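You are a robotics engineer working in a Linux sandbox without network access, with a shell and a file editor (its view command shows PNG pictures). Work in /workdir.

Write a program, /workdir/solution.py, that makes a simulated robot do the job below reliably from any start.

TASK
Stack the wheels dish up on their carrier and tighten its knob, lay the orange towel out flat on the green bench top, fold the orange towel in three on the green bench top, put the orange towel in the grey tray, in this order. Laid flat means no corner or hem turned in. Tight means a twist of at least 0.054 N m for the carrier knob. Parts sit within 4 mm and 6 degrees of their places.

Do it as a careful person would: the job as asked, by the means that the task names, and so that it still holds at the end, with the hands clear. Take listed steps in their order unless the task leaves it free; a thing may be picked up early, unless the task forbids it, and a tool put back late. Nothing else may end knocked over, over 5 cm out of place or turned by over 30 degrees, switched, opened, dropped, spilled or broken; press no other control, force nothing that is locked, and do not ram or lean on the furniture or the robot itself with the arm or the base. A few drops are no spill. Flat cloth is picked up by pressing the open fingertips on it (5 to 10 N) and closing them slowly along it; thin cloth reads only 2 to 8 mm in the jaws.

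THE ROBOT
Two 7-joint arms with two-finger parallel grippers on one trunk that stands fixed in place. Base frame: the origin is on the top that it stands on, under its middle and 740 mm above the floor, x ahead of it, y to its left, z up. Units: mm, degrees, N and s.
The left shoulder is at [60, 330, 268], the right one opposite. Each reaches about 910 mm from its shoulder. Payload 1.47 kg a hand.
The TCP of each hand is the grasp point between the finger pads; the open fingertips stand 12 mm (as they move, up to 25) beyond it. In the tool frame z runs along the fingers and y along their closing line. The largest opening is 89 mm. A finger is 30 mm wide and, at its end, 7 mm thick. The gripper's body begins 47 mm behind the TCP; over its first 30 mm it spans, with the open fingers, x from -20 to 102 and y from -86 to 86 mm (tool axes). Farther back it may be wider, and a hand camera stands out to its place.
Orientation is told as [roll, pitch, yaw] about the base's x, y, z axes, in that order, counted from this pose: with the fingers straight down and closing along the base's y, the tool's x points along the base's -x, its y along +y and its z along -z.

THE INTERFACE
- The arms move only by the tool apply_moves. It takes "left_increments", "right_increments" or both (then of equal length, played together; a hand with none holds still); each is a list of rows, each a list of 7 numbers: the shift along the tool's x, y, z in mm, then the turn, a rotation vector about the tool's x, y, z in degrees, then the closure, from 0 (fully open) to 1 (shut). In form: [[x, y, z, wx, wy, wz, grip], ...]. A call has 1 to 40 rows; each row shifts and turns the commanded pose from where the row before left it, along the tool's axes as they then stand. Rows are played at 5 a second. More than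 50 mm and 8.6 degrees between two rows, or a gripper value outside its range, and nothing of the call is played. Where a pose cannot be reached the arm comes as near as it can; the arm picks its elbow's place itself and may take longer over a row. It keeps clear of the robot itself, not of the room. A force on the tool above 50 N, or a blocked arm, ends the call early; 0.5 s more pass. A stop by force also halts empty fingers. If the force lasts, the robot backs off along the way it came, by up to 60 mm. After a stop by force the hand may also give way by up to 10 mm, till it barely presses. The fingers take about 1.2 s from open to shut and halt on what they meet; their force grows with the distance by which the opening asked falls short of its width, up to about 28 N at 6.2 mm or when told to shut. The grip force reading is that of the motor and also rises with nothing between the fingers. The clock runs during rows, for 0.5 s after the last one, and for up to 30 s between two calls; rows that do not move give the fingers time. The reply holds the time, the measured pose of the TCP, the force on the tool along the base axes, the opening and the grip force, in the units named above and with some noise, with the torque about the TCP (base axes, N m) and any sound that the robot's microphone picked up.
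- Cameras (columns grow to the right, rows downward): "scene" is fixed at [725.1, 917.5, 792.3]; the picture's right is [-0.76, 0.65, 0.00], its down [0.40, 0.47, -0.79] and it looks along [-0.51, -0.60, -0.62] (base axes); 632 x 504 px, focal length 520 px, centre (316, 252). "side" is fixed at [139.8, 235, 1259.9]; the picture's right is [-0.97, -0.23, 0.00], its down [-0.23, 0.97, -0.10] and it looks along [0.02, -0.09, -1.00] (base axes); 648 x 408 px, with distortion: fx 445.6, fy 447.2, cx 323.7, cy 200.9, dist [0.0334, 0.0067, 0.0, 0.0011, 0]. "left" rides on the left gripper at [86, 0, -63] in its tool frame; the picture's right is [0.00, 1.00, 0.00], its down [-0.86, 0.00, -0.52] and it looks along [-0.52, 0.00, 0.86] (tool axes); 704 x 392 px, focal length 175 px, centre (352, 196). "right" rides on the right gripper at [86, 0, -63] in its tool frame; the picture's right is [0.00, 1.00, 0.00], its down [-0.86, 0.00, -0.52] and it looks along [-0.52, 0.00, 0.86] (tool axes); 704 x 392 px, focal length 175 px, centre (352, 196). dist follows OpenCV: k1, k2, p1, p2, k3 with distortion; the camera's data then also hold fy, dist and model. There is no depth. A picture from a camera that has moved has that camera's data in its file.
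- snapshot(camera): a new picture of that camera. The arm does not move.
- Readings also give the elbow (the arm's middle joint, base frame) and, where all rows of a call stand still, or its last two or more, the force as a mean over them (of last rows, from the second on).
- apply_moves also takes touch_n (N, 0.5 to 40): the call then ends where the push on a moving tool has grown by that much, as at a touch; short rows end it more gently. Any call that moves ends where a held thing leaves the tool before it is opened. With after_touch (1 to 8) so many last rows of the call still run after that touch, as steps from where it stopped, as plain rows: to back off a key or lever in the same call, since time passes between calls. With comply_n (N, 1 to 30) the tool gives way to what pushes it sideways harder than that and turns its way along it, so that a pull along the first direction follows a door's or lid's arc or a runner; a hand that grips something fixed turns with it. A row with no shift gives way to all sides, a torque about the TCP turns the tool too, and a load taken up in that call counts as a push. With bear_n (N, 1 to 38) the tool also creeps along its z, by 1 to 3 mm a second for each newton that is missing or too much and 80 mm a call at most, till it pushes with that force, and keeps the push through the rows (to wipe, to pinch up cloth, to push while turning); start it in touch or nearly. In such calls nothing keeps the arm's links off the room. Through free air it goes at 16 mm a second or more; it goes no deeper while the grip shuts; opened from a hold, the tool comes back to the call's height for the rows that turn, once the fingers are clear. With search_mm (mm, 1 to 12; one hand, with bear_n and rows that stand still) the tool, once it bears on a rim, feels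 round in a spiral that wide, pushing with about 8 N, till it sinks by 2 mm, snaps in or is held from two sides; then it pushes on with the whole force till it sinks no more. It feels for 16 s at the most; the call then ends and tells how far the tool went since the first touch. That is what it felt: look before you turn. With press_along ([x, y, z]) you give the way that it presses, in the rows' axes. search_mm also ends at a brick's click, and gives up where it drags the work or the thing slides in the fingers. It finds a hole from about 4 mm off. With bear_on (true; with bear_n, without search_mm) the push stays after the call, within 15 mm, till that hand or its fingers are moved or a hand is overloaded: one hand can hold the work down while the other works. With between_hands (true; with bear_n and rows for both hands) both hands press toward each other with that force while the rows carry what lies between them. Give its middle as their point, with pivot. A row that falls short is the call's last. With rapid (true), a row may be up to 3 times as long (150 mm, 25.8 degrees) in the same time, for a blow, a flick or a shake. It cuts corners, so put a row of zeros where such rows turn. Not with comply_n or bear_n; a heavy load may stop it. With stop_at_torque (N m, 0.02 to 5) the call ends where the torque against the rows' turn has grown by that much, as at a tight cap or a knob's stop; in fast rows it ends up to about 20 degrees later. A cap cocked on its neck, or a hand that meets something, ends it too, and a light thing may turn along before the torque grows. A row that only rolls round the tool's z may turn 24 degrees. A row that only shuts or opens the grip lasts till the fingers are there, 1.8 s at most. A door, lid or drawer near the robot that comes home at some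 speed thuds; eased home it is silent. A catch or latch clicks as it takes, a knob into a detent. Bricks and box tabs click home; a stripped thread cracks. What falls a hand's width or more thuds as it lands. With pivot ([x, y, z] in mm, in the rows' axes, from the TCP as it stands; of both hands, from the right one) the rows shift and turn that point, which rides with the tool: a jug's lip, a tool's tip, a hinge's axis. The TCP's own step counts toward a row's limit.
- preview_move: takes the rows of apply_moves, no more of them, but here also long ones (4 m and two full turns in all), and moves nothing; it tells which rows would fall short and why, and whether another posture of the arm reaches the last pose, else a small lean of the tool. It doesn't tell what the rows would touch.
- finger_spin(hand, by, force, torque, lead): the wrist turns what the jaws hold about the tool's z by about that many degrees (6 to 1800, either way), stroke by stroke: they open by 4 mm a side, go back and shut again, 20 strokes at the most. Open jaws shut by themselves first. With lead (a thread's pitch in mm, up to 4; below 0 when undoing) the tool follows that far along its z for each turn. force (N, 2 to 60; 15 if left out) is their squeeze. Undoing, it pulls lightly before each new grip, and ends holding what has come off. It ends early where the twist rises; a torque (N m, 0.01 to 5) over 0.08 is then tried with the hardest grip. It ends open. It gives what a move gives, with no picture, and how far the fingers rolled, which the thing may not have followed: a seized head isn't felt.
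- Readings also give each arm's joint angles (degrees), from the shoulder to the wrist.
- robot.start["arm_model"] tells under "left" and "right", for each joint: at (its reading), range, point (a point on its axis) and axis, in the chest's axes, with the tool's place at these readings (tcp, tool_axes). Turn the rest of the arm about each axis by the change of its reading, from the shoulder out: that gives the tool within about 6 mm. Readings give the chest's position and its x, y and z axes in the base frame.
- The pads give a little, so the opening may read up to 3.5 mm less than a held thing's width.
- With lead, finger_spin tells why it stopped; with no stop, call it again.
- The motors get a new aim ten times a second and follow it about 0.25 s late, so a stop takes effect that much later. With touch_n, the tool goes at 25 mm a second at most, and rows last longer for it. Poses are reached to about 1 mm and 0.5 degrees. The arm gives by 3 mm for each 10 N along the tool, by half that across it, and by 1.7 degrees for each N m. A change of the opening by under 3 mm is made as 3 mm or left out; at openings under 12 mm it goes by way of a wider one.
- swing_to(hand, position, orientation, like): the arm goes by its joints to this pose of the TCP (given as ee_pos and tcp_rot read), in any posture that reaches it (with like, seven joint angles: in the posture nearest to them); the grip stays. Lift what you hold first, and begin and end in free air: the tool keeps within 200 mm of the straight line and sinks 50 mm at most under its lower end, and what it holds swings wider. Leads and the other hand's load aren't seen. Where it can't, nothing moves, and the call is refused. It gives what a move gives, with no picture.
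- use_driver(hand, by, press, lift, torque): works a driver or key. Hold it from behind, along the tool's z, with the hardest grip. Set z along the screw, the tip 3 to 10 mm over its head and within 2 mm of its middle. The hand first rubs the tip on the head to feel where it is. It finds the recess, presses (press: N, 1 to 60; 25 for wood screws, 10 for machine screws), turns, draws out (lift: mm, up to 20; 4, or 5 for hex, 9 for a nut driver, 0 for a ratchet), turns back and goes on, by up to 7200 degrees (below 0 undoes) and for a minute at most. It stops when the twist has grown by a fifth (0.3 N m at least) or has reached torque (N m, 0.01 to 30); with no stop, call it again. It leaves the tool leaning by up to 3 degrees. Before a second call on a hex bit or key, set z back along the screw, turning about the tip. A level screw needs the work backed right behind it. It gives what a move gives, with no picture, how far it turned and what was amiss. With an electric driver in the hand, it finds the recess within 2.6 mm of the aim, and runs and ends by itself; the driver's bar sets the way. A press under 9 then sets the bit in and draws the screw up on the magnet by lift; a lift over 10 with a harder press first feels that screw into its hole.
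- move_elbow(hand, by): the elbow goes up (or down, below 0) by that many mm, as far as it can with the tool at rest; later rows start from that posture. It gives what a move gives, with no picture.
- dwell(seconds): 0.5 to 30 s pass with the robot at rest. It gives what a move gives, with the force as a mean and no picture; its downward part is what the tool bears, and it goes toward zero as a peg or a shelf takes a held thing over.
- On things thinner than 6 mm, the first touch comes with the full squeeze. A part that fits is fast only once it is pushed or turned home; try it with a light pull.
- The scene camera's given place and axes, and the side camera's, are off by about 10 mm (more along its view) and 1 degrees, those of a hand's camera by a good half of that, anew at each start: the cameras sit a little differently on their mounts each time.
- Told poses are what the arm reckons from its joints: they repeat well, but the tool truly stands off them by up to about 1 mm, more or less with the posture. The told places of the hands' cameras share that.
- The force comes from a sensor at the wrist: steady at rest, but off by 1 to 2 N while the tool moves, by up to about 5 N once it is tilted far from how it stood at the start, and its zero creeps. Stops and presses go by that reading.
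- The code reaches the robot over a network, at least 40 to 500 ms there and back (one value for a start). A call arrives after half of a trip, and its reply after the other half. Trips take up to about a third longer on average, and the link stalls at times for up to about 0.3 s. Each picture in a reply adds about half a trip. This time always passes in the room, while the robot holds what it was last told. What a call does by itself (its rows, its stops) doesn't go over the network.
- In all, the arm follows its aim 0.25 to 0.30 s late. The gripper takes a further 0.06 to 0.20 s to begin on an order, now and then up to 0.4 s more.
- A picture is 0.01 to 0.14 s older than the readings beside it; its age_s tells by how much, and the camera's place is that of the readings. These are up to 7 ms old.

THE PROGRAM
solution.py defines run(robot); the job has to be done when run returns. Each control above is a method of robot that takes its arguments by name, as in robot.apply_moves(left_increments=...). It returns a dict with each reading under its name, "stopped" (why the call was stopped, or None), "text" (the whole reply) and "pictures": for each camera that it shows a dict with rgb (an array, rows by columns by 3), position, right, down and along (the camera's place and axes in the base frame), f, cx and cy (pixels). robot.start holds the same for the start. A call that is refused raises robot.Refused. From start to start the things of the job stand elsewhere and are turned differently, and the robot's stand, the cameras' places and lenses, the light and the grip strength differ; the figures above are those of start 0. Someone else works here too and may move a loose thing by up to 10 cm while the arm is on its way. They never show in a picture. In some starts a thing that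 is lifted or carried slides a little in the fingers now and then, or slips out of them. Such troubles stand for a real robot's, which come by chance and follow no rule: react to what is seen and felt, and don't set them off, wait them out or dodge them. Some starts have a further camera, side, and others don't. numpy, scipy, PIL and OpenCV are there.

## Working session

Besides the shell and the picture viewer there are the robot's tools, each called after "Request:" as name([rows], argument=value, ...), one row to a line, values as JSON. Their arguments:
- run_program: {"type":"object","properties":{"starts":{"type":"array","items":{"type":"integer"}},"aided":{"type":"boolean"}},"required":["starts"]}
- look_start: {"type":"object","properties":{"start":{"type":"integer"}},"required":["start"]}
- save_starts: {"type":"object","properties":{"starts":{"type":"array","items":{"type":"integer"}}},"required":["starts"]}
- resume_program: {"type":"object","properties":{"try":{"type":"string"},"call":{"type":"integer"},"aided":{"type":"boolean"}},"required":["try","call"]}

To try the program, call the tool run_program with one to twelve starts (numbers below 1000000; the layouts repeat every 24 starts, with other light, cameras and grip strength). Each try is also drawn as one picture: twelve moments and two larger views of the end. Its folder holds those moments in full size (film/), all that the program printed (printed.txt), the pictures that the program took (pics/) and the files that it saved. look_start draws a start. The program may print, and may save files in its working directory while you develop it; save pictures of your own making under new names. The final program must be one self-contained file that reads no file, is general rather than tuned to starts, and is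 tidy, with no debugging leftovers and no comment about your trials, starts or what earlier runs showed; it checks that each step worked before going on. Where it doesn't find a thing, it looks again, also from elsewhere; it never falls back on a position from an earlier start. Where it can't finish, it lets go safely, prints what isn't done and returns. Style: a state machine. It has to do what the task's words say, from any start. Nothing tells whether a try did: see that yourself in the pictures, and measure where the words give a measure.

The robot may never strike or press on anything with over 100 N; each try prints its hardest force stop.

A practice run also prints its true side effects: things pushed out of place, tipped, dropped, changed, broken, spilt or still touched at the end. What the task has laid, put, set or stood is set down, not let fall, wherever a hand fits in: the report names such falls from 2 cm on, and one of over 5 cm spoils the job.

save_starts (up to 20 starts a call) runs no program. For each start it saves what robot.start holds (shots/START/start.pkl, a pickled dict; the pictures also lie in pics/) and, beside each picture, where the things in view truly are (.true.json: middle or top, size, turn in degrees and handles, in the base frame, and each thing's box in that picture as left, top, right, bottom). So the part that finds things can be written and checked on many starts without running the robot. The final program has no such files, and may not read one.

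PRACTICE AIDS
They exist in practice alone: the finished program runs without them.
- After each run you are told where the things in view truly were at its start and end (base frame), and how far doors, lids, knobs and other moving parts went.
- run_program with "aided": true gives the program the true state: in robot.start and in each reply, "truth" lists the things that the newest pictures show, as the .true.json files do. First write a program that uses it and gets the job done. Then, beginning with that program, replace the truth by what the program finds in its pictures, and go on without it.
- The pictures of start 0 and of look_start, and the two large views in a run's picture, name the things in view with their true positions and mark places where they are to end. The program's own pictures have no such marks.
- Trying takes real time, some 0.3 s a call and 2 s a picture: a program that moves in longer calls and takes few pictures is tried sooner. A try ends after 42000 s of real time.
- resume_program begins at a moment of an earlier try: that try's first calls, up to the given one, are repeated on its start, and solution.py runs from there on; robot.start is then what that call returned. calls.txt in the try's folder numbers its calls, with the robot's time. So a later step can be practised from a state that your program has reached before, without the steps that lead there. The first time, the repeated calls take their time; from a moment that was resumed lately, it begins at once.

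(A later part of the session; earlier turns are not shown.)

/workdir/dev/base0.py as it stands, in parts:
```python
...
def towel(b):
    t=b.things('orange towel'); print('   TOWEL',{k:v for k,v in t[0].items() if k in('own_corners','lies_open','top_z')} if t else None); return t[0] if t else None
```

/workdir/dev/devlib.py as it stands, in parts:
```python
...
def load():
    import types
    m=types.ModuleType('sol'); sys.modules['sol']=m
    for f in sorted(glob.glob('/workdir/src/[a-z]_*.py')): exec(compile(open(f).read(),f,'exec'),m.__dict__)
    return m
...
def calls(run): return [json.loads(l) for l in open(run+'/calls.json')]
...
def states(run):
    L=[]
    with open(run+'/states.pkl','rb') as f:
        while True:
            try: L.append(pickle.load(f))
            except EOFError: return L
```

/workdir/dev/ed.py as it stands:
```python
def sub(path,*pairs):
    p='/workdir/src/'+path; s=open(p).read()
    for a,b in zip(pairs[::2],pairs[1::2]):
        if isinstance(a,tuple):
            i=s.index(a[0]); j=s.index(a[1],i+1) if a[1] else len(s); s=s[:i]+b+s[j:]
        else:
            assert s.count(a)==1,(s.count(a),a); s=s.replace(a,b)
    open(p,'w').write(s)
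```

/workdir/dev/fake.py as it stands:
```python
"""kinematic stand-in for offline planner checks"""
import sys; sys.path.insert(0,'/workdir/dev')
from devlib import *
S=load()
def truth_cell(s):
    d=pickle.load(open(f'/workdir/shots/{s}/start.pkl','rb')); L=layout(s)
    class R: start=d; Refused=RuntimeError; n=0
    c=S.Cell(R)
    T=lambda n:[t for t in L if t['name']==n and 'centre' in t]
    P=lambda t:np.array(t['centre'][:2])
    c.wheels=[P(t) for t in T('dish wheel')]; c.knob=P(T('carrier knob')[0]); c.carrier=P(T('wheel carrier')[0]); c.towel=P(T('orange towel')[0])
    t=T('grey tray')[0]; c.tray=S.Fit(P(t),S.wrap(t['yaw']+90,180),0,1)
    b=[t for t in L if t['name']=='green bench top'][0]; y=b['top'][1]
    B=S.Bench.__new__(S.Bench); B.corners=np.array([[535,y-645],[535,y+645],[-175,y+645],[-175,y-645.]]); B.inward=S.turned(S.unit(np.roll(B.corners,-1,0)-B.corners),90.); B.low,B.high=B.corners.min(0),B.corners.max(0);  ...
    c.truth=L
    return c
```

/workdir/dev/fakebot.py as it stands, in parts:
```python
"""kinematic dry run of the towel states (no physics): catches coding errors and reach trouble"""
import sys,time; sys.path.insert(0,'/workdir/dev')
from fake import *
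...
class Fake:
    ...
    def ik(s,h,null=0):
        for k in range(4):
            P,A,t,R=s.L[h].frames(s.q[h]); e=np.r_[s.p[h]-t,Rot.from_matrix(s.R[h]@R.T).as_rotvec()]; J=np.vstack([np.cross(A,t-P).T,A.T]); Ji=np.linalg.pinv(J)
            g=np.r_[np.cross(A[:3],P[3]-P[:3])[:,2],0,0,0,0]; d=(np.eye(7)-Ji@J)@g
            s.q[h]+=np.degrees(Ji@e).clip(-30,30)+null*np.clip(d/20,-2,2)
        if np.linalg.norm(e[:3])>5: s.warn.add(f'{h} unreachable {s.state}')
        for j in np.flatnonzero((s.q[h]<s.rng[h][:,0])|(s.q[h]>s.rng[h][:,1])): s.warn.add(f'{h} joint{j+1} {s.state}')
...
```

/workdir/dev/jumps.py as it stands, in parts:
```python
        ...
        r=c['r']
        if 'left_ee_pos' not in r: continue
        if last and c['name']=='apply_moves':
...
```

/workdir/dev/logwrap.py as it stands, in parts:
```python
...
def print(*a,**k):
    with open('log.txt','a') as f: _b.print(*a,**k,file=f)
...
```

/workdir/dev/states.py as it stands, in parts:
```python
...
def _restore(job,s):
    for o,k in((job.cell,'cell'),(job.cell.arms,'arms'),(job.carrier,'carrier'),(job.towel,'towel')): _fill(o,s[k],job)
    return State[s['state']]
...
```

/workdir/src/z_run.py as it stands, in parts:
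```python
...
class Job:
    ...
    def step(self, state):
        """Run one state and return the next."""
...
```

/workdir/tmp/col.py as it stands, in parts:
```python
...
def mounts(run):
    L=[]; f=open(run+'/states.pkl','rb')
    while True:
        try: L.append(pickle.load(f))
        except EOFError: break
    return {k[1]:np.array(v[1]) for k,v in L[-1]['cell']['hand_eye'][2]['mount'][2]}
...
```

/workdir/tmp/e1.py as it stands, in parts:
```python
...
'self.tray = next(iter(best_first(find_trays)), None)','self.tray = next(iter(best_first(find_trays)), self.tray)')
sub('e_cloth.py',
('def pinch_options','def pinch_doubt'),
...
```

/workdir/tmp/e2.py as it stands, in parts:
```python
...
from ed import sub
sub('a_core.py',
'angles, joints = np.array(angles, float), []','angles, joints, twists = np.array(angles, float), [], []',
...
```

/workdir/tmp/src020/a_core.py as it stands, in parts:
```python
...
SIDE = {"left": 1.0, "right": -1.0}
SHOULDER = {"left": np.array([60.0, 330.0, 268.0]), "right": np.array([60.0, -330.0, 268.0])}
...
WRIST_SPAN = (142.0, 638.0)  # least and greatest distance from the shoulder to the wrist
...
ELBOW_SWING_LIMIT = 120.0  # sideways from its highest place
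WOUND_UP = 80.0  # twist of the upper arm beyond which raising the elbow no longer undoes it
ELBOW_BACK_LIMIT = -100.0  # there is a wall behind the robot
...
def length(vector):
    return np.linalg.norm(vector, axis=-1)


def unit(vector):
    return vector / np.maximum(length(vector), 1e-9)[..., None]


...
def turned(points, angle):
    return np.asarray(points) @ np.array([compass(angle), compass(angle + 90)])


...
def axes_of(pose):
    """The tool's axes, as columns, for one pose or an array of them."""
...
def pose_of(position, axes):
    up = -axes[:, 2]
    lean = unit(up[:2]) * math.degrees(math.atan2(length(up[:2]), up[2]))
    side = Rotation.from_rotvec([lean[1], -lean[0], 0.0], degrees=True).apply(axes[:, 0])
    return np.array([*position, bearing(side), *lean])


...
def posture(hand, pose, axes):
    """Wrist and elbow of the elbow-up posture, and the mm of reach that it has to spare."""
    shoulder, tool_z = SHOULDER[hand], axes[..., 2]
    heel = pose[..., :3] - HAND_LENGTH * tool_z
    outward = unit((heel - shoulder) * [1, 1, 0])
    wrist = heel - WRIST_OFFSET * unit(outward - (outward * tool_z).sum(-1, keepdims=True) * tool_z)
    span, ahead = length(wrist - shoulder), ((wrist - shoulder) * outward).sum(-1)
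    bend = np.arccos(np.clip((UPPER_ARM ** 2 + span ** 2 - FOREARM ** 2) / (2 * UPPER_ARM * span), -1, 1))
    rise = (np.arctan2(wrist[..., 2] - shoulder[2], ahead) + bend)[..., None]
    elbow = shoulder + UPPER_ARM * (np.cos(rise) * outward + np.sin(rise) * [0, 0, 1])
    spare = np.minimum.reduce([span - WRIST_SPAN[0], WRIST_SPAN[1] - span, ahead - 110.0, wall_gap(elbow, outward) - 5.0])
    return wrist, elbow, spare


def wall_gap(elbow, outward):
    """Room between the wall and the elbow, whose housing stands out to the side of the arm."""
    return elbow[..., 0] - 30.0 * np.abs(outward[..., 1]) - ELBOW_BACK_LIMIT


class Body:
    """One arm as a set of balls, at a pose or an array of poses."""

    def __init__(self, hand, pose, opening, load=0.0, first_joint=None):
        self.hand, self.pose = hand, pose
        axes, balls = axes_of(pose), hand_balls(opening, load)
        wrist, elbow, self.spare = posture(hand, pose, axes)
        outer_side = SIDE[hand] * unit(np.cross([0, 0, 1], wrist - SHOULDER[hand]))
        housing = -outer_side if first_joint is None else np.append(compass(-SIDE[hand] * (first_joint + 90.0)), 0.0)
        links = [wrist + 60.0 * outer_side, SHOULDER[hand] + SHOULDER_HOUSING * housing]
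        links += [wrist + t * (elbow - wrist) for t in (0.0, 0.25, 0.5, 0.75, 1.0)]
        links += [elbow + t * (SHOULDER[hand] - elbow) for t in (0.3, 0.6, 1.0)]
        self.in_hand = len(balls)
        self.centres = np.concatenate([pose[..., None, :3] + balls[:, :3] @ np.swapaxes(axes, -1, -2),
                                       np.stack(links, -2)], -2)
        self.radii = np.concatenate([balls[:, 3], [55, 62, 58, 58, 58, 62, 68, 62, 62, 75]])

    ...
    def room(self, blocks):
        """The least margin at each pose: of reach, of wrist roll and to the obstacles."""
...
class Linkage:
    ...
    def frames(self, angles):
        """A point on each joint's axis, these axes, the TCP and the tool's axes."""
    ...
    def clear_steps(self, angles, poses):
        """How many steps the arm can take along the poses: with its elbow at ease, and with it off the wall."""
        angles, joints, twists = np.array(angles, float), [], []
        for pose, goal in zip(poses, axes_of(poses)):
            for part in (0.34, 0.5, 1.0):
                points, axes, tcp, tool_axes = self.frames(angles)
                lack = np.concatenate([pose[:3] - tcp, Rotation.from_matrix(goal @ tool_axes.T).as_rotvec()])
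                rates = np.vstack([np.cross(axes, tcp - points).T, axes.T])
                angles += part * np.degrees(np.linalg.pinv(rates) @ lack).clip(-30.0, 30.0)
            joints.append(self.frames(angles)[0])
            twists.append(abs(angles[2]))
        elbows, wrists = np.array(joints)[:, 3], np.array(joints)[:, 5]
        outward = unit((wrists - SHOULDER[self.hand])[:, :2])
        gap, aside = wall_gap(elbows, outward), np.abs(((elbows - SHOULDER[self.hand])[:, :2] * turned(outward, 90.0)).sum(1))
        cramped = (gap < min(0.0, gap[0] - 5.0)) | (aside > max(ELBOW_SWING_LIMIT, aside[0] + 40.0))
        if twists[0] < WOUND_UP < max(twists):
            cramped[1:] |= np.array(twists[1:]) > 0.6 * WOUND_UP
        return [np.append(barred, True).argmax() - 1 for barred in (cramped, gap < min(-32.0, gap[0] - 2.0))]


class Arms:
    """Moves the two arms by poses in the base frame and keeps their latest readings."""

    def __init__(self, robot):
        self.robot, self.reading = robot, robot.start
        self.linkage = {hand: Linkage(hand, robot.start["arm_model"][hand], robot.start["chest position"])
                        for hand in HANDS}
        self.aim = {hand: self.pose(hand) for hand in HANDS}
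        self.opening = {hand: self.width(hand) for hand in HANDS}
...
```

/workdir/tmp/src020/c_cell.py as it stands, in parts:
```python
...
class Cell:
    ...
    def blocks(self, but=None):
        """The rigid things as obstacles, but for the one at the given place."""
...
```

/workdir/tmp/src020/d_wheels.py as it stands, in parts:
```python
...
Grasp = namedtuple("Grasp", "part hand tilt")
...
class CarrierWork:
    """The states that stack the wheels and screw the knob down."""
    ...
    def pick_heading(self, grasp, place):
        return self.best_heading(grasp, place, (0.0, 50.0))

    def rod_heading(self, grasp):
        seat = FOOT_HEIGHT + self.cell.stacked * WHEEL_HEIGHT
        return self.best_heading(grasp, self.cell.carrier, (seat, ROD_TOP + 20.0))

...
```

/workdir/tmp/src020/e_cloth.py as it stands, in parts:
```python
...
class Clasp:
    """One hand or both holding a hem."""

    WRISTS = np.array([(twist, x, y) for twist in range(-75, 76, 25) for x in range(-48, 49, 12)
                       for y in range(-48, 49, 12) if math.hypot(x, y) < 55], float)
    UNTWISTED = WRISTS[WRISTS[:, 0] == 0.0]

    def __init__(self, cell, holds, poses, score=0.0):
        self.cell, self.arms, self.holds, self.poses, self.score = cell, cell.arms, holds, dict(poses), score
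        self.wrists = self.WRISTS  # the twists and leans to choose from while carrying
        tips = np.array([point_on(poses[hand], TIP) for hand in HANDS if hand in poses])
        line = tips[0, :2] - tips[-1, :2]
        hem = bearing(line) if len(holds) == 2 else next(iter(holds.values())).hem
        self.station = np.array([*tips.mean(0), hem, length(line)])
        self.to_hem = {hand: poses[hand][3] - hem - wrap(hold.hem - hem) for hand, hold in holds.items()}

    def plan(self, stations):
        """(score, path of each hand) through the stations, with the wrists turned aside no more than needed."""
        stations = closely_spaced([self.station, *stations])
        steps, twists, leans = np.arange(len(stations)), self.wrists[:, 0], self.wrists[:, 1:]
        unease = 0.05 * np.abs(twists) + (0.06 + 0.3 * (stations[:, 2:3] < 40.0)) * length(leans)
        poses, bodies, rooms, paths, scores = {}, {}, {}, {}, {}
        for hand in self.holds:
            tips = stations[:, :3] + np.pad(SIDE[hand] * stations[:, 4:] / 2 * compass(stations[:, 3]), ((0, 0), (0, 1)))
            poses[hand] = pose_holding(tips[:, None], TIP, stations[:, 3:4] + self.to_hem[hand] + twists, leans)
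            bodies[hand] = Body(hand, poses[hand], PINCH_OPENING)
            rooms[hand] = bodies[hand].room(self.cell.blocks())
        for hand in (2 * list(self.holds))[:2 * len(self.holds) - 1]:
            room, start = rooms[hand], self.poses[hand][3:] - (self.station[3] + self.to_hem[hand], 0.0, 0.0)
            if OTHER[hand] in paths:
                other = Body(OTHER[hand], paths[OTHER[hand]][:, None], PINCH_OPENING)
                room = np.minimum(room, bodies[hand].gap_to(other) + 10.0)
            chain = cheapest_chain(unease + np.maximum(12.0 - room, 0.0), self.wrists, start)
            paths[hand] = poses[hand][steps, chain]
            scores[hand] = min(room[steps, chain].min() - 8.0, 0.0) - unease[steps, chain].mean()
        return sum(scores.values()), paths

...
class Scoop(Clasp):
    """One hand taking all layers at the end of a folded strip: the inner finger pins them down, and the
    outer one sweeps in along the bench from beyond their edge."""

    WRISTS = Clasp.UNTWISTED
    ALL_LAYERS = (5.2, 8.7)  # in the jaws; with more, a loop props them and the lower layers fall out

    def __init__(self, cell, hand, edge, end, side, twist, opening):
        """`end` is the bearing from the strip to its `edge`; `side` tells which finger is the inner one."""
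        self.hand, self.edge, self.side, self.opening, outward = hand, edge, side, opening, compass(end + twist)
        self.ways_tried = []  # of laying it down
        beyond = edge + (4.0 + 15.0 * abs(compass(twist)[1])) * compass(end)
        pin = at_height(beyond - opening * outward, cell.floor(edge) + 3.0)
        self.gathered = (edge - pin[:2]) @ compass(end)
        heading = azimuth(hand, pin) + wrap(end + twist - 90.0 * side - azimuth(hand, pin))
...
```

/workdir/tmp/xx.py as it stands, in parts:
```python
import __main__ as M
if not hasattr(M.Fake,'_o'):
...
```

```bash
cd /workdir; cat > dev/rooms.py <<'E'
import sys; sys.path.insert(0,'/workdir/dev')
from fakebot import *
for st in range(20):
    c=truth_cell(st); W=S.CarrierWork(c); o=[]
    for part,pl in [(S.WHEEL,w) for w in c.wheels]+[(S.KNOB,c.knob)]:
        o.append(round(max(W.pick_heading(S.Grasp(part,h,t),pl)[0] for h in S.HANDS for t in S.ANY_TILT)))
    print(st,o,[round(max(W.rod_heading(S.Grasp(S.WHEEL,h,t))[0] for h in S.HANDS)) for t in (22.,0.)],'tray',c.tray.centre.round(),round(c.tray.angle))
E
python3 dev/rooms.py > tmp/r_old.txt
python3 - <<'E'
import sys; sys.path.insert(0,'/workdir/dev')
from ed import sub
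sub('a_core.py',
'''    """Wrist and elbow of the elbow-up posture, and the mm of reach that it has to spare."""''',
'''    """Wrist and elbow of the elbow-up posture, and the mm that it has to spare of reach and from the wall."""''',
'''    spare = np.minimum.reduce([span - WRIST_SPAN[0], WRIST_SPAN[1] - span, ahead - 110.0, wall_gap(elbow, outward) - 5.0])
    return wrist, elbow, spare''',
'''    from_wall = wall_gap(elbow, SIDE[hand] * outward[..., 1])
    return wrist, elbow, np.minimum.reduce([span - WRIST_SPAN[0], WRIST_SPAN[1] - span, ahead - 110.0, from_wall - 5.0])''',
('def wall_gap(','class Body'),
'''def wall_gap(elbow, facing):
    """Room between the wall and the elbow. The forearm's housing stands far out on one side of it, and the
    upper arm's less far on the other; `facing` is the cosine between the forearm's side and the wall's."""
    return elbow[..., 0] - np.maximum(30.0 * np.abs(facing), 85.0 * facing - 20.0) - ELBOW_BACK_LIMIT


''',
'''        outer_side = SIDE[hand] * unit(''','''        self.span = length(wrist - SHOULDER[hand])
        outer_side = SIDE[hand] * unit(''',
('        angles, joints, twists = np.array(angles, float), [], []','class Arms'),
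'''        angles, gaps, asides, twists = np.array(angles, float), [], [], []
        for pose, goal in zip(poses, axes_of(poses)):
            for part in (0.34, 0.5, 1.0):
                points, axes, tcp, tool_axes = self.frames(angles)
                lack = np.concatenate([pose[:3] - tcp, Rotation.from_matrix(goal @ tool_axes.T).as_rotvec()])
                rates = np.vstack([np.cross(axes, tcp - points).T, axes.T])
                angles += part * np.degrees(np.linalg.pinv(rates) @ lack).clip(-30.0, 30.0)
            points, axes = self.frames(angles)[:2]
            elbow, wrist = points[[3, 5], :2] - SHOULDER[self.hand][:2]
            gaps.append(wall_gap(points[3], -SIDE[self.hand] * axes[3, 0]))
            asides.append(abs(elbow @ turned(unit(wrist), 90.0)))
            twists.append(abs(angles[2]))
        gaps, asides, twists = np.array([gaps, asides, twists])
        cramped = (gaps < min(0.0, gaps[0] - 5.0)) | (asides > max(ELBOW_SWING_LIMIT, asides[0] + 40.0))
        if twists[0] < WOUND_UP < twists.max():
            cramped[1:] |= twists[1:] > 0.6 * WOUND_UP
        return [np.append(barred, True).argmax() - 1 for barred in (cramped, gaps < min(-28.0, gaps[0] - 2.0))]


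''')
sub('e_cloth.py',
'''    UNTWISTED = WRISTS[WRISTS[:, 0] == 0.0]
''','''    UNTWISTED = WRISTS[WRISTS[:, 0] == 0.0]
    LEAST_SPAN = WRIST_SPAN[0]
''',
'''            rooms[hand] = bodies[hand].room(self.cell.blocks())''',
'''            rooms[hand] = np.minimum(bodies[hand].room(self.cell.blocks()), bodies[hand].span - self.LEAST_SPAN)''',
'''    WRISTS = Clasp.UNTWISTED
''','''    WRISTS = Clasp.UNTWISTED
    LEAST_SPAN = WRIST_SPAN[0] + 65.0  # sweeping the end out again may bring the wrist that much nearer
''')
E
python3 dev/rooms.py > tmp/r_new.txt; paste -d'|' tmp/r_old.txt <(cut -d't' -f1 tmp/r_new.txt)
```

```text
0 [32, 30, 34, 30, 30] [48, 34] tray [ 319. -248.] 27|0 [32, 30, 34, 30, 30] [48, 34] 
1 [30, 30, 30, 41, 16] [48, 53] tray [ 206. -526.] 8|1 [30, 30, 30, 41, 16] [48, 53] 
2 [34, 33, 21, 46, 29] [48, 34] tray [ 219. -614.] -19|2 [34, 33, 21, 46, 29] [48, 34] 
3 [50, 30, 32, 30, 28] [30, 26] tray [ 286. -557.] -21|3 [50, 30, 32, 30, 28] [30, 26] 
4 [35, 34, 18, 34, 30] [26, 48] tray [ 194. -545.] 5|4 [35, 34, 18, 34, 30] [26, 48] 
5 [37, 31, 34, 26, 16] [25, 30] tray [ 326. -213.] -12|5 [37, 31, 34, 26, 16] [25, 30] 
6 [43, 30, 30, 31, 30] [46, 42] tray [ 223. -555.] 14|6 [43, 30, 30, 31, 30] [46, 42] 
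7 [43, 32, 28, 32, 34] [29, 30] tray [ 315. -448.] 26|7 [43, 32, 28, 32, 34] [29, 30] 
8 [22, 30, 27, 54, 31] [48, 30] tray [ 332. -366.] -8|8 [22, 30, 27, 54, 31] [48, 30] 
9 [45, 30, 34, 44, 42] [28, 29] tray [ 303. -460.] -13|9 [45, 30, 34, 44, 42] [28, 29] 
10 [31, 32, 37, 22, 30] [48, 43] tray [ 308. -615.] 21|10 [31, 32, 37, 22, 30] [48, 43] 
11 [29, 29, 32, 33, 30] [32, 34] tray [ 220. -606.] -22|11 [29, 29, 32, 33, 30] [32, 34] 
12 [30, 31, 30, 44, 49] [28, 4] tray [ 204. -606.] 15|12 [30, 31, 30, 44, 49] [28, 4] 
13 [30, 33, 34, 32, 44] [30, 30] tray [ 334. -504.] -11|13 [30, 33, 34, 32, 44] [30, 30] 
14 [34, 30, 13, 30, 35] [48, 38] tray [ 302. -621.] -27|14 [34, 30, 13, 30, 35] [48, 38] 
15 [28, 35, 28, 34, 28] [48, 45] tray [ 333. -469.] 16|15 [28, 35, 28, 34, 28] [48, 45] 
16 [29, 36, 30, 34, 28] [28, 50] tray [ 336. -381.] 4|16 [29, 36, 30, 34, 28] [28, 50] 
17 [19, 45, 31, 30, 21] [30, 55] tray [ 329. -264.] 6|17 [19, 45, 31, 30, 21] [30, 55] 
18 [30, 28, 28, 57, 20] [24, 24] tray [ 264. -128.] 4|18 [30, 28, 28, 57, 20] [24, 24] 
19 [34, 32, 17, 38, 32] [48, 47] tray [ 245. -521.] 5|19 [34, 32, 17, 38, 32] [48, 47] 
```

```bash
cd /workdir; cat dev/fakebot.py; cat dev/replay.py; cat dev/rs.py; cat dev/states.py
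```

```text
"""kinematic dry run of the towel states (no physics): catches coding errors and reach trouble"""
import sys,time; sys.path.insert(0,'/workdir/dev')
from fake import *
from scipy.spatial.transform import Rotation as Rot
class Fake:
    Refused=RuntimeError; state=""
    def __init__(s,c,start):
        s.c=c; s.start=start; s.n=0; s.t=0; s.L=c.arms.linkage; s.q={h:np.array(start[h+'_joint angles'],float) for h in S.HANDS}
        s.p={h:c.arms.aim[h][:3].copy() for h in S.HANDS}; s.R={h:S.axes_of(c.arms.aim[h]) for h in S.HANDS}; s.w={h:88.9 for h in S.HANDS}; s.warn=set()
        s.rng={h:np.array(start['arm_model'][h]['range']) for h in S.HANDS}
    def ik(s,h,null=0):
        for k in range(4):
            P,A,t,R=s.L[h].frames(s.q[h]); e=np.r_[s.p[h]-t,Rot.from_matrix(s.R[h]@R.T).as_rotvec()]; J=np.vstack([np.cross(A,t-P).T,A.T]); Ji=np.linalg.pinv(J)
            g=np.r_[np.cross(A[:3],P[3]-P[:3])[:,2],0,0,0,0]; d=(np.eye(7)-Ji@J)@g
            s.q[h]+=np.degrees(Ji@e).clip(-30,30)+null*np.clip(d/20,-2,2)
        if np.linalg.norm(e[:3])>5: s.warn.add(f'{h} unreachable {s.state}')
        for j in np.flatnonzero((s.q[h]<s.rng[h][:,0])|(s.q[h]>s.rng[h][:,1])): s.warn.add(f'{h} joint{j+1} {s.state}')
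    def reply(s,stop=None):
        s.n+=1; r=dict(stopped=stop,clock=round(s.t))
        for h in S.HANDS:
            r.update({h+'_ee_pos':list(s.p[h]),h+'_tcp_rot':Rot.from_matrix(s.R[h]*[-1,1,-1]).as_euler('xyz',degrees=True),h+'_gripper_width':max(s.w[h],8. if s.state in('SCOOP_TOWEL','STOW_TOWEL') else 2.),h+'_contact_force':[0,0,6. if s.p[h][2]<45 else 0],h+'_joint angles':list(s.q[h])})
        return r
    def dwell(s,seconds): return s.reply()
    def move_elbow(s,hand,by):
        for k in range(15): s.ik(hand,1)
        s.el=getattr(s,'el',0)+1; return s.reply()
    def swing_to(s,hand,position,orientation,like):
        s.q[hand]=np.array(like,float); s.p[hand]=np.array(position); s.R[hand]=Rot.from_euler('xyz',orientation,degrees=True).as_matrix()*[-1,1,-1]
        w=set(s.warn)
        for k in range(4): s.ik(hand)
        s.warn=w|{'swing '+s.state}; return s.reply()
    def apply_moves(s,**k):
        rows={h:k[h+'_increments'] for h in S.HANDS if h+'_increments' in k}; n=len(next(iter(rows.values()))); s.t+=.8; f=3 if k.get('rapid') else 1
        for i in range(n):
            s.t+=.2
            for h,r in rows.items():
                r=np.array(r[i]); assert np.linalg.norm(r[:3])<=50*f and np.linalg.norm(r[3:6])<=8.6*f,r
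                s.p[h]+=s.R[h]@r[:3]; s.R[h]=s.R[h]@Rot.from_rotvec(r[3:6],degrees=True).as_matrix(); s.w[h]=88.9*(1-r[6]); s.ik(h)
            if k.get('touch_n')==2 and np.linalg.norm(s.p['left']-s.p['right'])>230: return s.reply('force')
        return s.reply()
    def snapshot(s,camera):
        if s.state=="SCOOP_TOWEL" and s.w[camera]<5: keep,s.poly=s.poly,s.poly*0.01; r=s.snap(camera); s.poly=keep; return r
        return s.snap(camera)
    def snap(s,camera):
        if camera=='scene': return
        s.n+=1; R=s.R[camera]; d=dict(position=s.p[camera]+R@[86,0,-63],right=R[:,1],down=R@[-.856,0,-.517],along=R@[-.517,0,.856],f=175,cx=352,cy=196,rgb=np.zeros((392,704,3),np.uint8))
        v=S.View(d); im=d['rgb']; im[:]=(133,160,125); t=s.c.tray
        for P,z,col in((S.oblong_corners(S.Oblong(t.centre,t.angle,330,200))[[0,2,3,1]],25,(120,120,120)),(s.poly,2,(190,80,40))):
            cv2.fillPoly(im,[(v.project(np.c_[P,np.full(len(P),z)])*16).astype(np.int32)],col,cv2.LINE_AA,4)
        return dict(pictures={camera:d})
"""replay.py RUNDIR...: rebuild states.pkl from the logged replies"""
import sys; sys.path.insert(0,'/workdir/dev')
from devlib import *
import types
for run in sys.argv[1:]:
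    run=os.path.abspath(run); C=calls(run); fs=iter([s[0] for s in shots(run)])
    src=open(run+'/solution.py').read().split('\nimport os as _os')[0]+open('/workdir/dev/states.py').read()
    m=types.ModuleType('sol'); exec(compile(src,'sol','exec'),m.__dict__); m.print=lambda *a,**k:None
    class R:
        class Refused(Exception): pass
        start=C[0]['r']; n=0
        def __getattr__(s,name):
            def call(**kw):
                s.n+=1; c=by.get(s.n)
                if c is None:
                    if s.n>C[-1]['n']: raise StopIteration
                    raise s.Refused('refused')
                assert c['name']==name,(s.n,c['name'],name)
                r=dict(c['r'])
                if name=='snapshot': r['pictures']={kw['camera']:pic(next(fs))}
                return r
            return call
    by={c['n']:c for c in C}
    os.chdir(run); os.system('rm -f states.pkl'); r=R()
    try: m.Job(r).run()
    except (StopIteration,AssertionError) as e: print('ended',repr(e))
    print(run,r.n,C[-1]['n'])
"""rs.py RUN_startS call [xfile]: dev build that goes on from the state saved at that call"""
import sys,pickle,base64,os,json,zlib
run='/workdir/runs/'+sys.argv[1]; S=[]
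with open(run+'/states.pkl','rb') as f:
    while True:
        try: S.append(pickle.load(f))
        except EOFError: break
if len(sys.argv)<3: print(' '.join('%s#%d'%(s['state'],s['n']) for s in S)); sys.exit()
s=[s for s in S if s['n']==int(sys.argv[2])][0]
first=json.loads(open(run+'/calls.json').readline())['r']; s['model']=first.get('arm_model') or json.load(open('/workdir/dev/mounts.json'))['model']
x="import base64 as _64, zlib as _z\n_S=_pk.loads(_z.decompress(_64.b64decode(%r)))\n"%base64.b64encode(zlib.compress(pickle.dumps(s))).decode()+'''
def _resumed(robot):
    robot.n=_S['n']; robot.start={**robot.dwell(seconds=0.5),'arm_model':_S['model']}
    job=Job(robot); return job,_restore(job,_S)
def _go(job,state,until=(),steps=200,seconds=900):
    t0=job.cell.arms.reading['clock']
    for k in range(steps):
        print('DEV',state.name,job.robot.n,job.cell.arms.reading['clock'],job.cell.stacked,job.cell.carrier); state=job.step(state)
        if state is State.DONE or state.name in until or job.cell.arms.reading['clock']>t0+seconds: break
    print('DEV end',state.name,job.robot.n); return state
def _run(robot):
    _go(*_resumed(robot),**%s)
'''%(os.environ.get('GO','{}'))
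if len(sys.argv)>3: x+=open(sys.argv[3]).read()
open('/workdir/tmp/x.py','w').write(x); os.system('/workdir/dev/build.sh dev /workdir/tmp/x.py'); print(s['state'])

import pickle as _pk, enum as _enum
def _dump(o,seen):
    if isinstance(o,_enum.Enum): return ('E',type(o).__name__,o.name)
    if isinstance(o,tuple) and type(o).__name__=='Part': return ('G',o.name.upper())
    if isinstance(o,tuple): return ('T',type(o).__name__,[_dump(v,seen) for v in o])
    if isinstance(o,list): return ('L',[_dump(v,seen) for v in o])
    if isinstance(o,dict): return ('D',type(o).__name__,[(_dump(k,seen),_dump(v,seen)) for k,v in o.items()])
    if type(o).__name__ in ('Cell','Arms') and seen: return ('R',type(o).__name__)
    if type(o).__name__ in ('HandEye','Bench','Outline','Clasp','Scoop'): return ('O',type(o).__name__,_fields(o))
    if isinstance(o,np.ndarray): return ('A',o.tolist())
    if isinstance(o,np.generic): return ('V',o.item())
    return ('V',o)
def _fields(o): return {k:_dump(v,True) for k,v in vars(o).items() if k not in('robot','reading','linkage')}
def _save_state(job,state,n,path='states.pkl'):
    with open(path,'ab') as f: _pk.dump(dict(n=n,state=state.name,cell=_fields(job.cell),arms=_fields(job.cell.arms),carrier=_fields(job.carrier),towel=_fields(job.towel)),f)
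def _load(d,job):
    k=d[0]; G=globals()
    if k=='E': return G[d[1]][d[2]]
    if k=='G': return G[d[1]]
    if k=='T': v=[_load(x,job) for x in d[2]]; return tuple(v) if d[1]=='tuple' else G[d[1]](*v)
    if k=='L': return [_load(x,job) for x in d[1]]
    if k=='D': v={_load(a,job):_load(b,job) for a,b in d[2]}; return Counter(v) if d[1]=='Counter' else v
    if k=='R': return job.cell if d[1]=='Cell' else job.cell.arms
    if k=='O': o=G[d[1]].__new__(G[d[1]]); _fill(o,d[2],job); return o
    if k=='A': return np.array(d[1])
    return d[1]
def _fill(o,fields,job):
    for k,v in fields.items(): setattr(o,k,_load(v,job))
def _restore(job,s):
    for o,k in((job.cell,'cell'),(job.cell.arms,'arms'),(job.carrier,'carrier'),(job.towel,'towel')): _fill(o,s[k],job)
    return State[s['state']]
_step=Job.step
def _saving_step(self,state):
    _save_state(self,state,self.robot.n); return _step(self,state)
Job.step=_saving_step
```

```bash
cd /workdir; cat > dev/fromstate.py <<'E'
"""fromstate.py STATE steps RUN...: kinematic dry run from the last saved state of that name"""
import sys; sys.path.insert(0,'/workdir/dev')
from fakebot import *
exec(open('/workdir/dev/states.py').read().split('_step=Job.step')[0],S.__dict__)
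def begin(run,s):
    C=calls(run); r=[c['r'] for c in C if c['n']<=s['n'] and 'left_ee_pos' in c['r']][-1]
    start={**r,'arm_model':C[0]['r'].get('arm_model') or json.load(open('/workdir/dev/mounts.json'))['model']}
    class R: pass
    R.start=start; R.Refused=RuntimeError; job=S.Job(R); state=S._restore(job,s); c=job.cell
    F=Fake(c,start); F.w={h:min(c.arms.opening[h],88.9) for h in S.HANDS}; c.robot=c.arms.robot=job.robot=F; F.poly=np.array([[0,0],[1,0],[0,1.]])
    F.gap,F.j4=999,0; ik=F.ik
    def watch(h,null=0):
        ik(h,null); P,A=F.L[h].frames(F.q[h])[:2]; a=-S.SIDE[h]*A[3,0]
        F.gap=min(F.gap,P[3,0]+min(140-30*abs(a),154-85*a)); F.j4=max(F.j4,F.q[h][3])
    F.ik=watch
    return job,state,F
if __name__=='__main__':
  for run in sorted(sum((glob.glob('/workdir/runs/'+g) for g in sys.argv[3:]),[])):
    ss=[s for s in states(run) if s['state']==sys.argv[1]]
    if not ss: continue
    job,state,F=begin(run,ss[0]); log=[]; S.print=lambda *a:log.append(' '.join(map(str,a)).replace('DEV ',''))
    for k in range(int(sys.argv[2])):
        F.state=state.name; h=getattr(job.towel.clasp,'hand','right'); state=job.step(state); log.append('lean %s'%job.cell.arms.aim[h][4:].round())
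    print(run[-12:],state.name,'gap %.0f J4 %.0f el %d'%(F.gap,F.j4,getattr(F,'el',0)),' | '.join(log),F.warn or '')
E
python3 dev/fromstate.py STOW_TOWEL 1 '020*' '017*' | cut -c1-250
```

```text
Traceback (most recent call last):
  File "/workdir/dev/fromstate.py", line 23, in <module>
    F.state=state.name; h=getattr(job.towel.clasp,'hand','right'); state=job.step(state); log.append('lean %s'%job.cell.arms.aim[h][4:].round())
                                                                         ~~~~~~~~^^^^^^^
  File "/workdir/src/z_run.py", line 49, in step
    return self.handlers[state]()
           ~~~~~~~~~~~~~~~~~~~~^^
  File "/workdir/src/f_towel.py", line 311, in stow_towel
    way = self.stow_way(scoop)[1]
          ~~~~~~~~~~~~~^^^^^^^
  File "/workdir/src/f_towel.py", line 208, in stow_way
    return max((self.stow_option(scoop, start, way)[0] - 60.0 * sum(abs(wrap(way - tried)) < 90.0 for tried in scoop.ways_tried), way)
  File "/workdir/src/f_towel.py", line 208, in <genexpr>
    return max((self.stow_option(scoop, start, way)[0] - 60.0 * sum(abs(wrap(way - tried)) < 90.0 for tried in scoop.ways_tried), way)
                                                                                                               ^^^^^^^^^^^^^^^^
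AttributeError: 'Scoop' object has no attribute 'ways_tried'
```

```bash
cd /workdir; sed -i 's/job,state,F=begin(run,ss\[0\]); log=\[\];/job,state,F=begin(run,ss[0]); log=[]; job.towel.clasp and setattr(job.towel.clasp,"ways_tried",[]);/' dev/fromstate.py; python3 dev/fromstate.py STOW_TOWEL 1 '020*' '017*' | cut -c1-250
```

```text
017_start101 CHECK_TRAY gap 142 J4 120 el 0 carry -0.1 [ 120. -168.  272.  -12.    0.] | make way right -115 | carry -0.1 [ 416. -231.    9.  -12.    0.] | lean [4. 1.] {'swing STOW_TOWEL'}
017_start102 CHECK_TRAY gap 58 J4 164 el 0 carry -0.2 [ 429. -502.  272. -166.    0.] | carry -1.0 [ 135. -577.    9. -166.    0.] | lean [ -3. -14.] Traceback (most recent call last):
  File "/workdir/dev/fromstate.py", line 19, in <module>
    ss=[s for s in states(run) if s['state']==sys.argv[1]]
                   ~~~~~~^^^^^
  File "/workdir/dev/devlib.py", line 32, in states
    with open(run+'/states.pkl','rb') as f:
         ~~~~^^^^^^^^^^^^^^^^^^^^^^^^
FileNotFoundError: [Errno 2] No such file or directory: '/workdir/runs/017_start108/states.pkl'
```

```bash
cd /workdir; sed -i 's/^    ss=\[s for s in states(run)/    if not os.path.exists(run+"\/states.pkl"): continue\n&/' dev/fromstate.py; python3 dev/fromstate.py STOW_TOWEL 1 '020*' '017_start7' '017_start99' '017_start110' | cut -c1-250
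```

```text
s/017_start7 CHECK_TRAY gap 110 J4 164 el 0 carry 0.0 [ 506. -356.  262. -154.    0.] | carry -1.4 [ 243. -486.    8. -154.    0.] | lean [  8. -12.] 
/017_start99 CHECK_TRAY gap 53 J4 164 el 0 carry 0.0 [ 484. -631.  272.  159.    0.] | carry -1.3 [ 201. -524.    9.  159.    0.] | lean [  8. -12.] 
020_start105 CHECK_TRAY gap 81 J4 171 el 0 carry 0.0 [ 510. -506.  262.  168.    0.] | carry -2.0 [ 224. -443.    8.  168.    0.] | lean [21.  2.] 
020_start106 CHECK_TRAY gap 69 J4 153 el 0 carry 0.0 [ 506. -540.  272. -159.    0.] | tray moved Fit(centre=array([ 308.4, -616. ]), angle=21.10605806990432, grown=-0.876802060814844, share=1.0) Fit(centre=array([ 317.5, -605.6]), angle=np.float64(2
020_start109 CHECK_TRAY gap 56 J4 167 el 0 carry 0.0 [ 543. -546.  280.  169.    0.] | tray moved Fit(centre=array([ 334.5, -505.1]), angle=-11.004134892536833, grown=-0.6357808513460664, share=1.0) Fit(centre=array([ 344.3, -497.7]), angle=np.float6
020_start110 CHECK_TRAY gap 49 J4 173 el 1 carry 0.0 [ 491. -716.  280.  153.    0.] | carry 0.0 [ 215. -577.    9.  153.    0.] | lean [-2.  3.] 
020_start111 CHECK_TRAY gap 119 J4 164 el 0 carry 0.0 [ 536. -412.  272.  196.    0.] | tray moved Fit(centre=array([ 331.9, -469.6]), angle=15.715554192635512, grown=-0.787867155809056, share=1.0) Fit(centre=array([ 318.9, -473.7]), angle=np.float64
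020_start112 CHECK_TRAY gap 109 J4 169 el 0 carry 0.0 [ 548. -367.  272.  184.    0.] | carry -2.0 [ 246. -387.    9.  184.    0.] | lean [21. -2.] 
020_start121 CHECK_TRAY gap 13 J4 163 el 4 carry -0.3 [  -4. -553.  280.    8.    0.] | carry -0.6 [ 303. -511.    9.    8.    0.] | lean [ 4. -1.] 
020_start124 CHECK_TRAY gap 8 J4 164 el 4 carry -0.4 [ -17. -564.  280.    6.    0.] | carry -0.2 [ 291. -534.    9.    6.    0.] | lean [ 4. -1.] 
```

```bash
cd /workdir; cat > tmp/t1.py <<'E'
import sys; sys.path.insert(0,'/workdir/dev')
from fromstate import *
run='/workdir/runs/'+sys.argv[1]
s=[s for s in states(run) if s['state']=='STOW_TOWEL'][0]
job,state,F=begin(run,s); job.towel.clasp.ways_tried=[]; ik=F.ik
def watch(h,null=0):
    ik(h,null); P,A=F.L[h].frames(F.q[h])[:2]; a=-S.SIDE[h]*A[3,0]; g=P[3,0]+min(140-30*abs(a),154-85*a)
    p=S.pose_of(F.p[h],F.R[h]); w,e,sp=S.posture(h,p,F.R[h])
    if g<45 and (not null or watch.k%15==14): print(null,p.round(),F.q[h].round(),P[3].round(),'g %.0f a %.2f'%(g,a),'model',e.round(),round(float(sp)))
    watch.k+=null
watch.k=0
F.ik=watch; job.step(state)
E
python3 tmp/t1.py 020_start124 | cut -c1-200
```

```text
DEV carry -0.4 [ -17. -564.  280.    6.    0.]
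0 [ 176. -476.  287.  -98.   20.  -12.] [-26. -40. -13. 139. -10. 104.  63.] [ -78. -275.  526.] g 26 a 0.59 model [ -40. -231.  530.] 15
0 [ 160. -490.  288.  -99.   16.  -12.] [-28. -43. -16. 140. -12. 102.  60.] [ -92. -266.  516.] g 8 a 0.63 model [ -36. -210.  523.] 13
0 [ 145. -503.  288.  -99.   12.  -12.] [-50. -43.  -6. 141.  -7.  99.  45.] [ -48. -208.  517.] g 37 a 0.81 model [ -24. -192.  518.] 19
0 [ 129. -514.  289.  -99.    8.   -8.] [-52. -48.  -8. 144.  -9.  96.  43.] [ -60. -189.  501.] g 22 a 0.84 model [ -18. -166.  504.] 21
0 [ 113. -526.  289. -100.    4.   -4.] [-53. -53. -12. 146. -11.  92.  40.] [ -71. -172.  484.] g 10 a 0.86 model [  -2. -141.  490.] 32
DEV carry -0.2 [ 291. -534.    9.    6.    0.]
```

```bash
cd /workdir; python3 - <<'E'
import sys; sys.path.insert(0,'/workdir/dev')
from ed import sub
sub('a_core.py',
'''        return [np.append(barred, True).argmax() - 1 for barred in (cramped, gaps < min(-28.0, gaps[0] - 2.0))]
''','''        at_wall = gaps < np.minimum(np.where(np.arange(len(gaps)) > 1, -10.0, -28.0), gaps[0] - 2.0)
        return [np.append(barred, True).argmax() - 1 for barred in (cramped, at_wall)]
''')
E
python3 dev/fromstate.py STOW_TOWEL 1 '020_start12*' | cut -c1-250;python3 tmp/t1.py 020_start124 | cut -c1-200
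```

```text
020_start121 CHECK_TRAY gap 26 J4 163 el 5 carry -0.3 [  -4. -553.  280.    8.    0.] | carry -0.6 [ 303. -511.    9.    8.    0.] | lean [ 4. -1.] 
020_start124 CHECK_TRAY gap 25 J4 164 el 5 carry -0.4 [ -17. -564.  280.    6.    0.] | carry -0.2 [ 291. -534.    9.    6.    0.] | lean [ 4. -1.] 
DEV carry -0.4 [ -17. -564.  280.    6.    0.]
0 [ 176. -476.  287.  -98.   20.  -12.] [-26. -40. -13. 139. -10. 104.  63.] [ -78. -275.  526.] g 26 a 0.59 model [ -40. -231.  530.] 15
0 [ 160. -490.  288.  -99.   16.  -12.] [-44. -41.  -5. 140.  -7. 101.  51.] [ -55. -227.  522.] g 36 a 0.74 model [ -36. -210.  523.] 13
0 [ 145. -503.  288.  -99.   12.  -12.] [-45. -44.  -9. 141.  -8.  99.  48.] [ -63. -219.  516.] g 25 a 0.78 model [ -24. -192.  518.] 19
0 [ 129. -514.  289.  -99.    8.   -8.] [-59. -48.  -4. 144.  -6.  95.  39.] [ -38. -176.  503.] g 41 a 0.88 model [ -18. -166.  504.] 21
0 [ 113. -526.  289. -100.    4.   -4.] [-60. -53.  -7. 146.  -8.  92.  36.] [ -47. -159.  487.] g 31 a 0.90 model [  -2. -141.  490.] 32
DEV carry -0.2 [ 291. -534.    9.    6.    0.]
```

```bash
cd /workdir; python3 dev/rs.py 020_start114; grep -v "^DEV [A-Z]" runs/020_start114/log.txt | head -30 | cut -c1-150; grep -n "def count_stack" -A22 src/b_vision.py; grep -n "def hub_level" -A5 src/b_vision.py
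```

```text
SURVEY#0 CHECK_CARRIER#25 PICK_PART#29 BRING_OVER_ROD#36 SET_ASIDE#38 CHECK_CARRIER#44 PICK_PART#46 BRING_OVER_ROD#53 THREAD_WHEEL#56 CHECK_CARRIER#61 PICK_PART#63 BRING_OVER_ROD#71 THREAD_WHEEL#75 CHECK_CARRIER#79 PICK_PART#81 BRING_OVER_ROD#88 THREAD_WHEEL#91 CHECK_CARRIER#94 PICK_PART#96 BRING_OVER_ROD#103 THREAD_WHEEL#106 CHECK_CARRIER#109 FREE_HANDS#111 SURVEY#114 CHECK_CARRIER#132 PICK_PART#136 SET_ASIDE#143 CHECK_CARRIER#147 PICK_PART#149 FREE_HANDS#151 SURVEY#154 CHECK_CARRIER#160 PICK_PART#162 BRING_OVER_ROD#171 FREE_HANDS#173 SURVEY#176 CHECK_CARRIER#186 FREE_HANDS#189 SURVEY#192 CHECK_CARRIER#214 PICK_PART#217 FREE_HANDS#221 SURVEY#224 CHECK_CARRIER#230 FREE_HANDS#233 SURVEY#236 CHECK_CARRIER#244 FREE_HANDS#247 SURVEY#250 FREE_HANDS#267 SURVEY#270 CHECK_CARRIER#280 FREE_HANDS#283 SURVEY#286 CHECK_CARRIER#292 FREE_HANDS#295 SURVEY#298 CHECK_CARRIER#319 PICK_PART#321 FREE_HANDS#325 SURVEY#328 CHECK_CARRIER#336 FREE_HANDS#339 SURVEY#342 CHECK_CARRIER#348 FREE_HANDS#351 SURVEY#354 FREE_HANDS#369 SURVEY#372 CHECK_CARRIER#382 FREE_HANDS#385 SURVEY#388 CHECK_CARRIER#396 FREE_HANDS#399 SURVEY#402 CHECK_CARRIER#423 PICK_PART#425 FREE_HANDS#430 SURVEY#433 CHECK_CARRIER#441 FREE_HANDS#444 SURVEY#447 CHECK_CARRIER#453 FREE_HANDS#456 SURVEY#459 CHECK_CARRIER#480 PICK_PART#482 FREE_HANDS#486 SURVEY#489 CHECK_CARRIER#495
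DEV unwind right -48
DEV slid 4.350259132739048 [340.6663445  299.47583763]
DEV slid 0.5421256671557972 [338.69857095 296.14955135]
DEV slid 1.1746394531551743 [339.11858816 295.55368629]
DEV slid 0.6326595911100606 [338.88672599 298.28105302]
DEV slid 1.0361281027721732 [338.94963457 295.60009533]
CHECK_CARRIER: no loose wheel is in view
DEV make way left 25
DEV unwind left -98
DEV bore [-1.1  0.1] 0.44
PICK_PART: the wheel is not where it was
DEV bore [-0.7 -0. ] 0.37
DEV make way left 12
BRING_OVER_ROD: stopped in row 11 (right hand): the held thing left the tool; the commanded pose is now the measured one
DEV unwind left -79
CHECK_CARRIER: no loose wheel is in view
DEV make way left 26
DEV unwind left -98
PICK_PART: the wheel is not where it was
CHECK_CARRIER: no loose wheel is in view
CHECK_CARRIER: no loose wheel is in view
DEV make way left 26
SURVEY: the right arm fell short of its goal
DEV unwind left -98
CHECK_CARRIER: no loose wheel is in view
CHECK_CARRIER: no loose wheel is in view
DEV make way left 25
DEV unwind left -78
PICK_PART: the wheel is not where it was
DEV unwind right -52
245:def count_stack(view, carrier):
246-    """How many wheels are on the carrier, by the level at which a hub fits over its foot."""
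247-    misfits = [4.0]
248-    for count in range(1, WHEEL_COUNT + 1):
249-        fit = fit_hub(view, carrier, hub_level(count))
250-        seen = fit.share > 0.45 and ring_share(view, view.hub_mask(), fit.centre, 19.0, hub_level(count)) > 0.4
251-        misfits.append(0.5 * length(fit.centre - carrier) + abs(fit.grown) if seen else math.inf)
252-    return int(np.argmin(misfits))
253-
254-
255-def hub_level(count):
256-    """Height of the top hub when so many wheels are on the carrier."""
257-    return FOOT_HEIGHT + (count - 1) * WHEEL_HEIGHT + HUB_HEIGHT
258-
259-
260-def shape_match(evidence, shape, cell):
261-    """At each cell of a plan, the mean evidence within the shape less that just around it."""
262-    reach = cell * math.ceil((length(np.array(shape.half)) + shape.radius + 22.0) / cell)
263-    gap = shape.gap(level_grid((-reach, -reach), (reach + 1, reach + 1), cell, 0.0))
264-    inside, around = gap < 0, (gap >= 0) & (gap < 22.0)
265-    return cv2.filter2D(evidence, -1, inside / inside.sum() - around / around.sum(), borderType=cv2.BORDER_CONSTANT)
266-
267-
255:def hub_level(count):
256-    """Height of the top hub when so many wheels are on the carrier."""
257-    return FOOT_HEIGHT + (count - 1) * WHEEL_HEIGHT + HUB_HEIGHT
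258-
259-
260-def shape_match(evidence, shape, cell):
```

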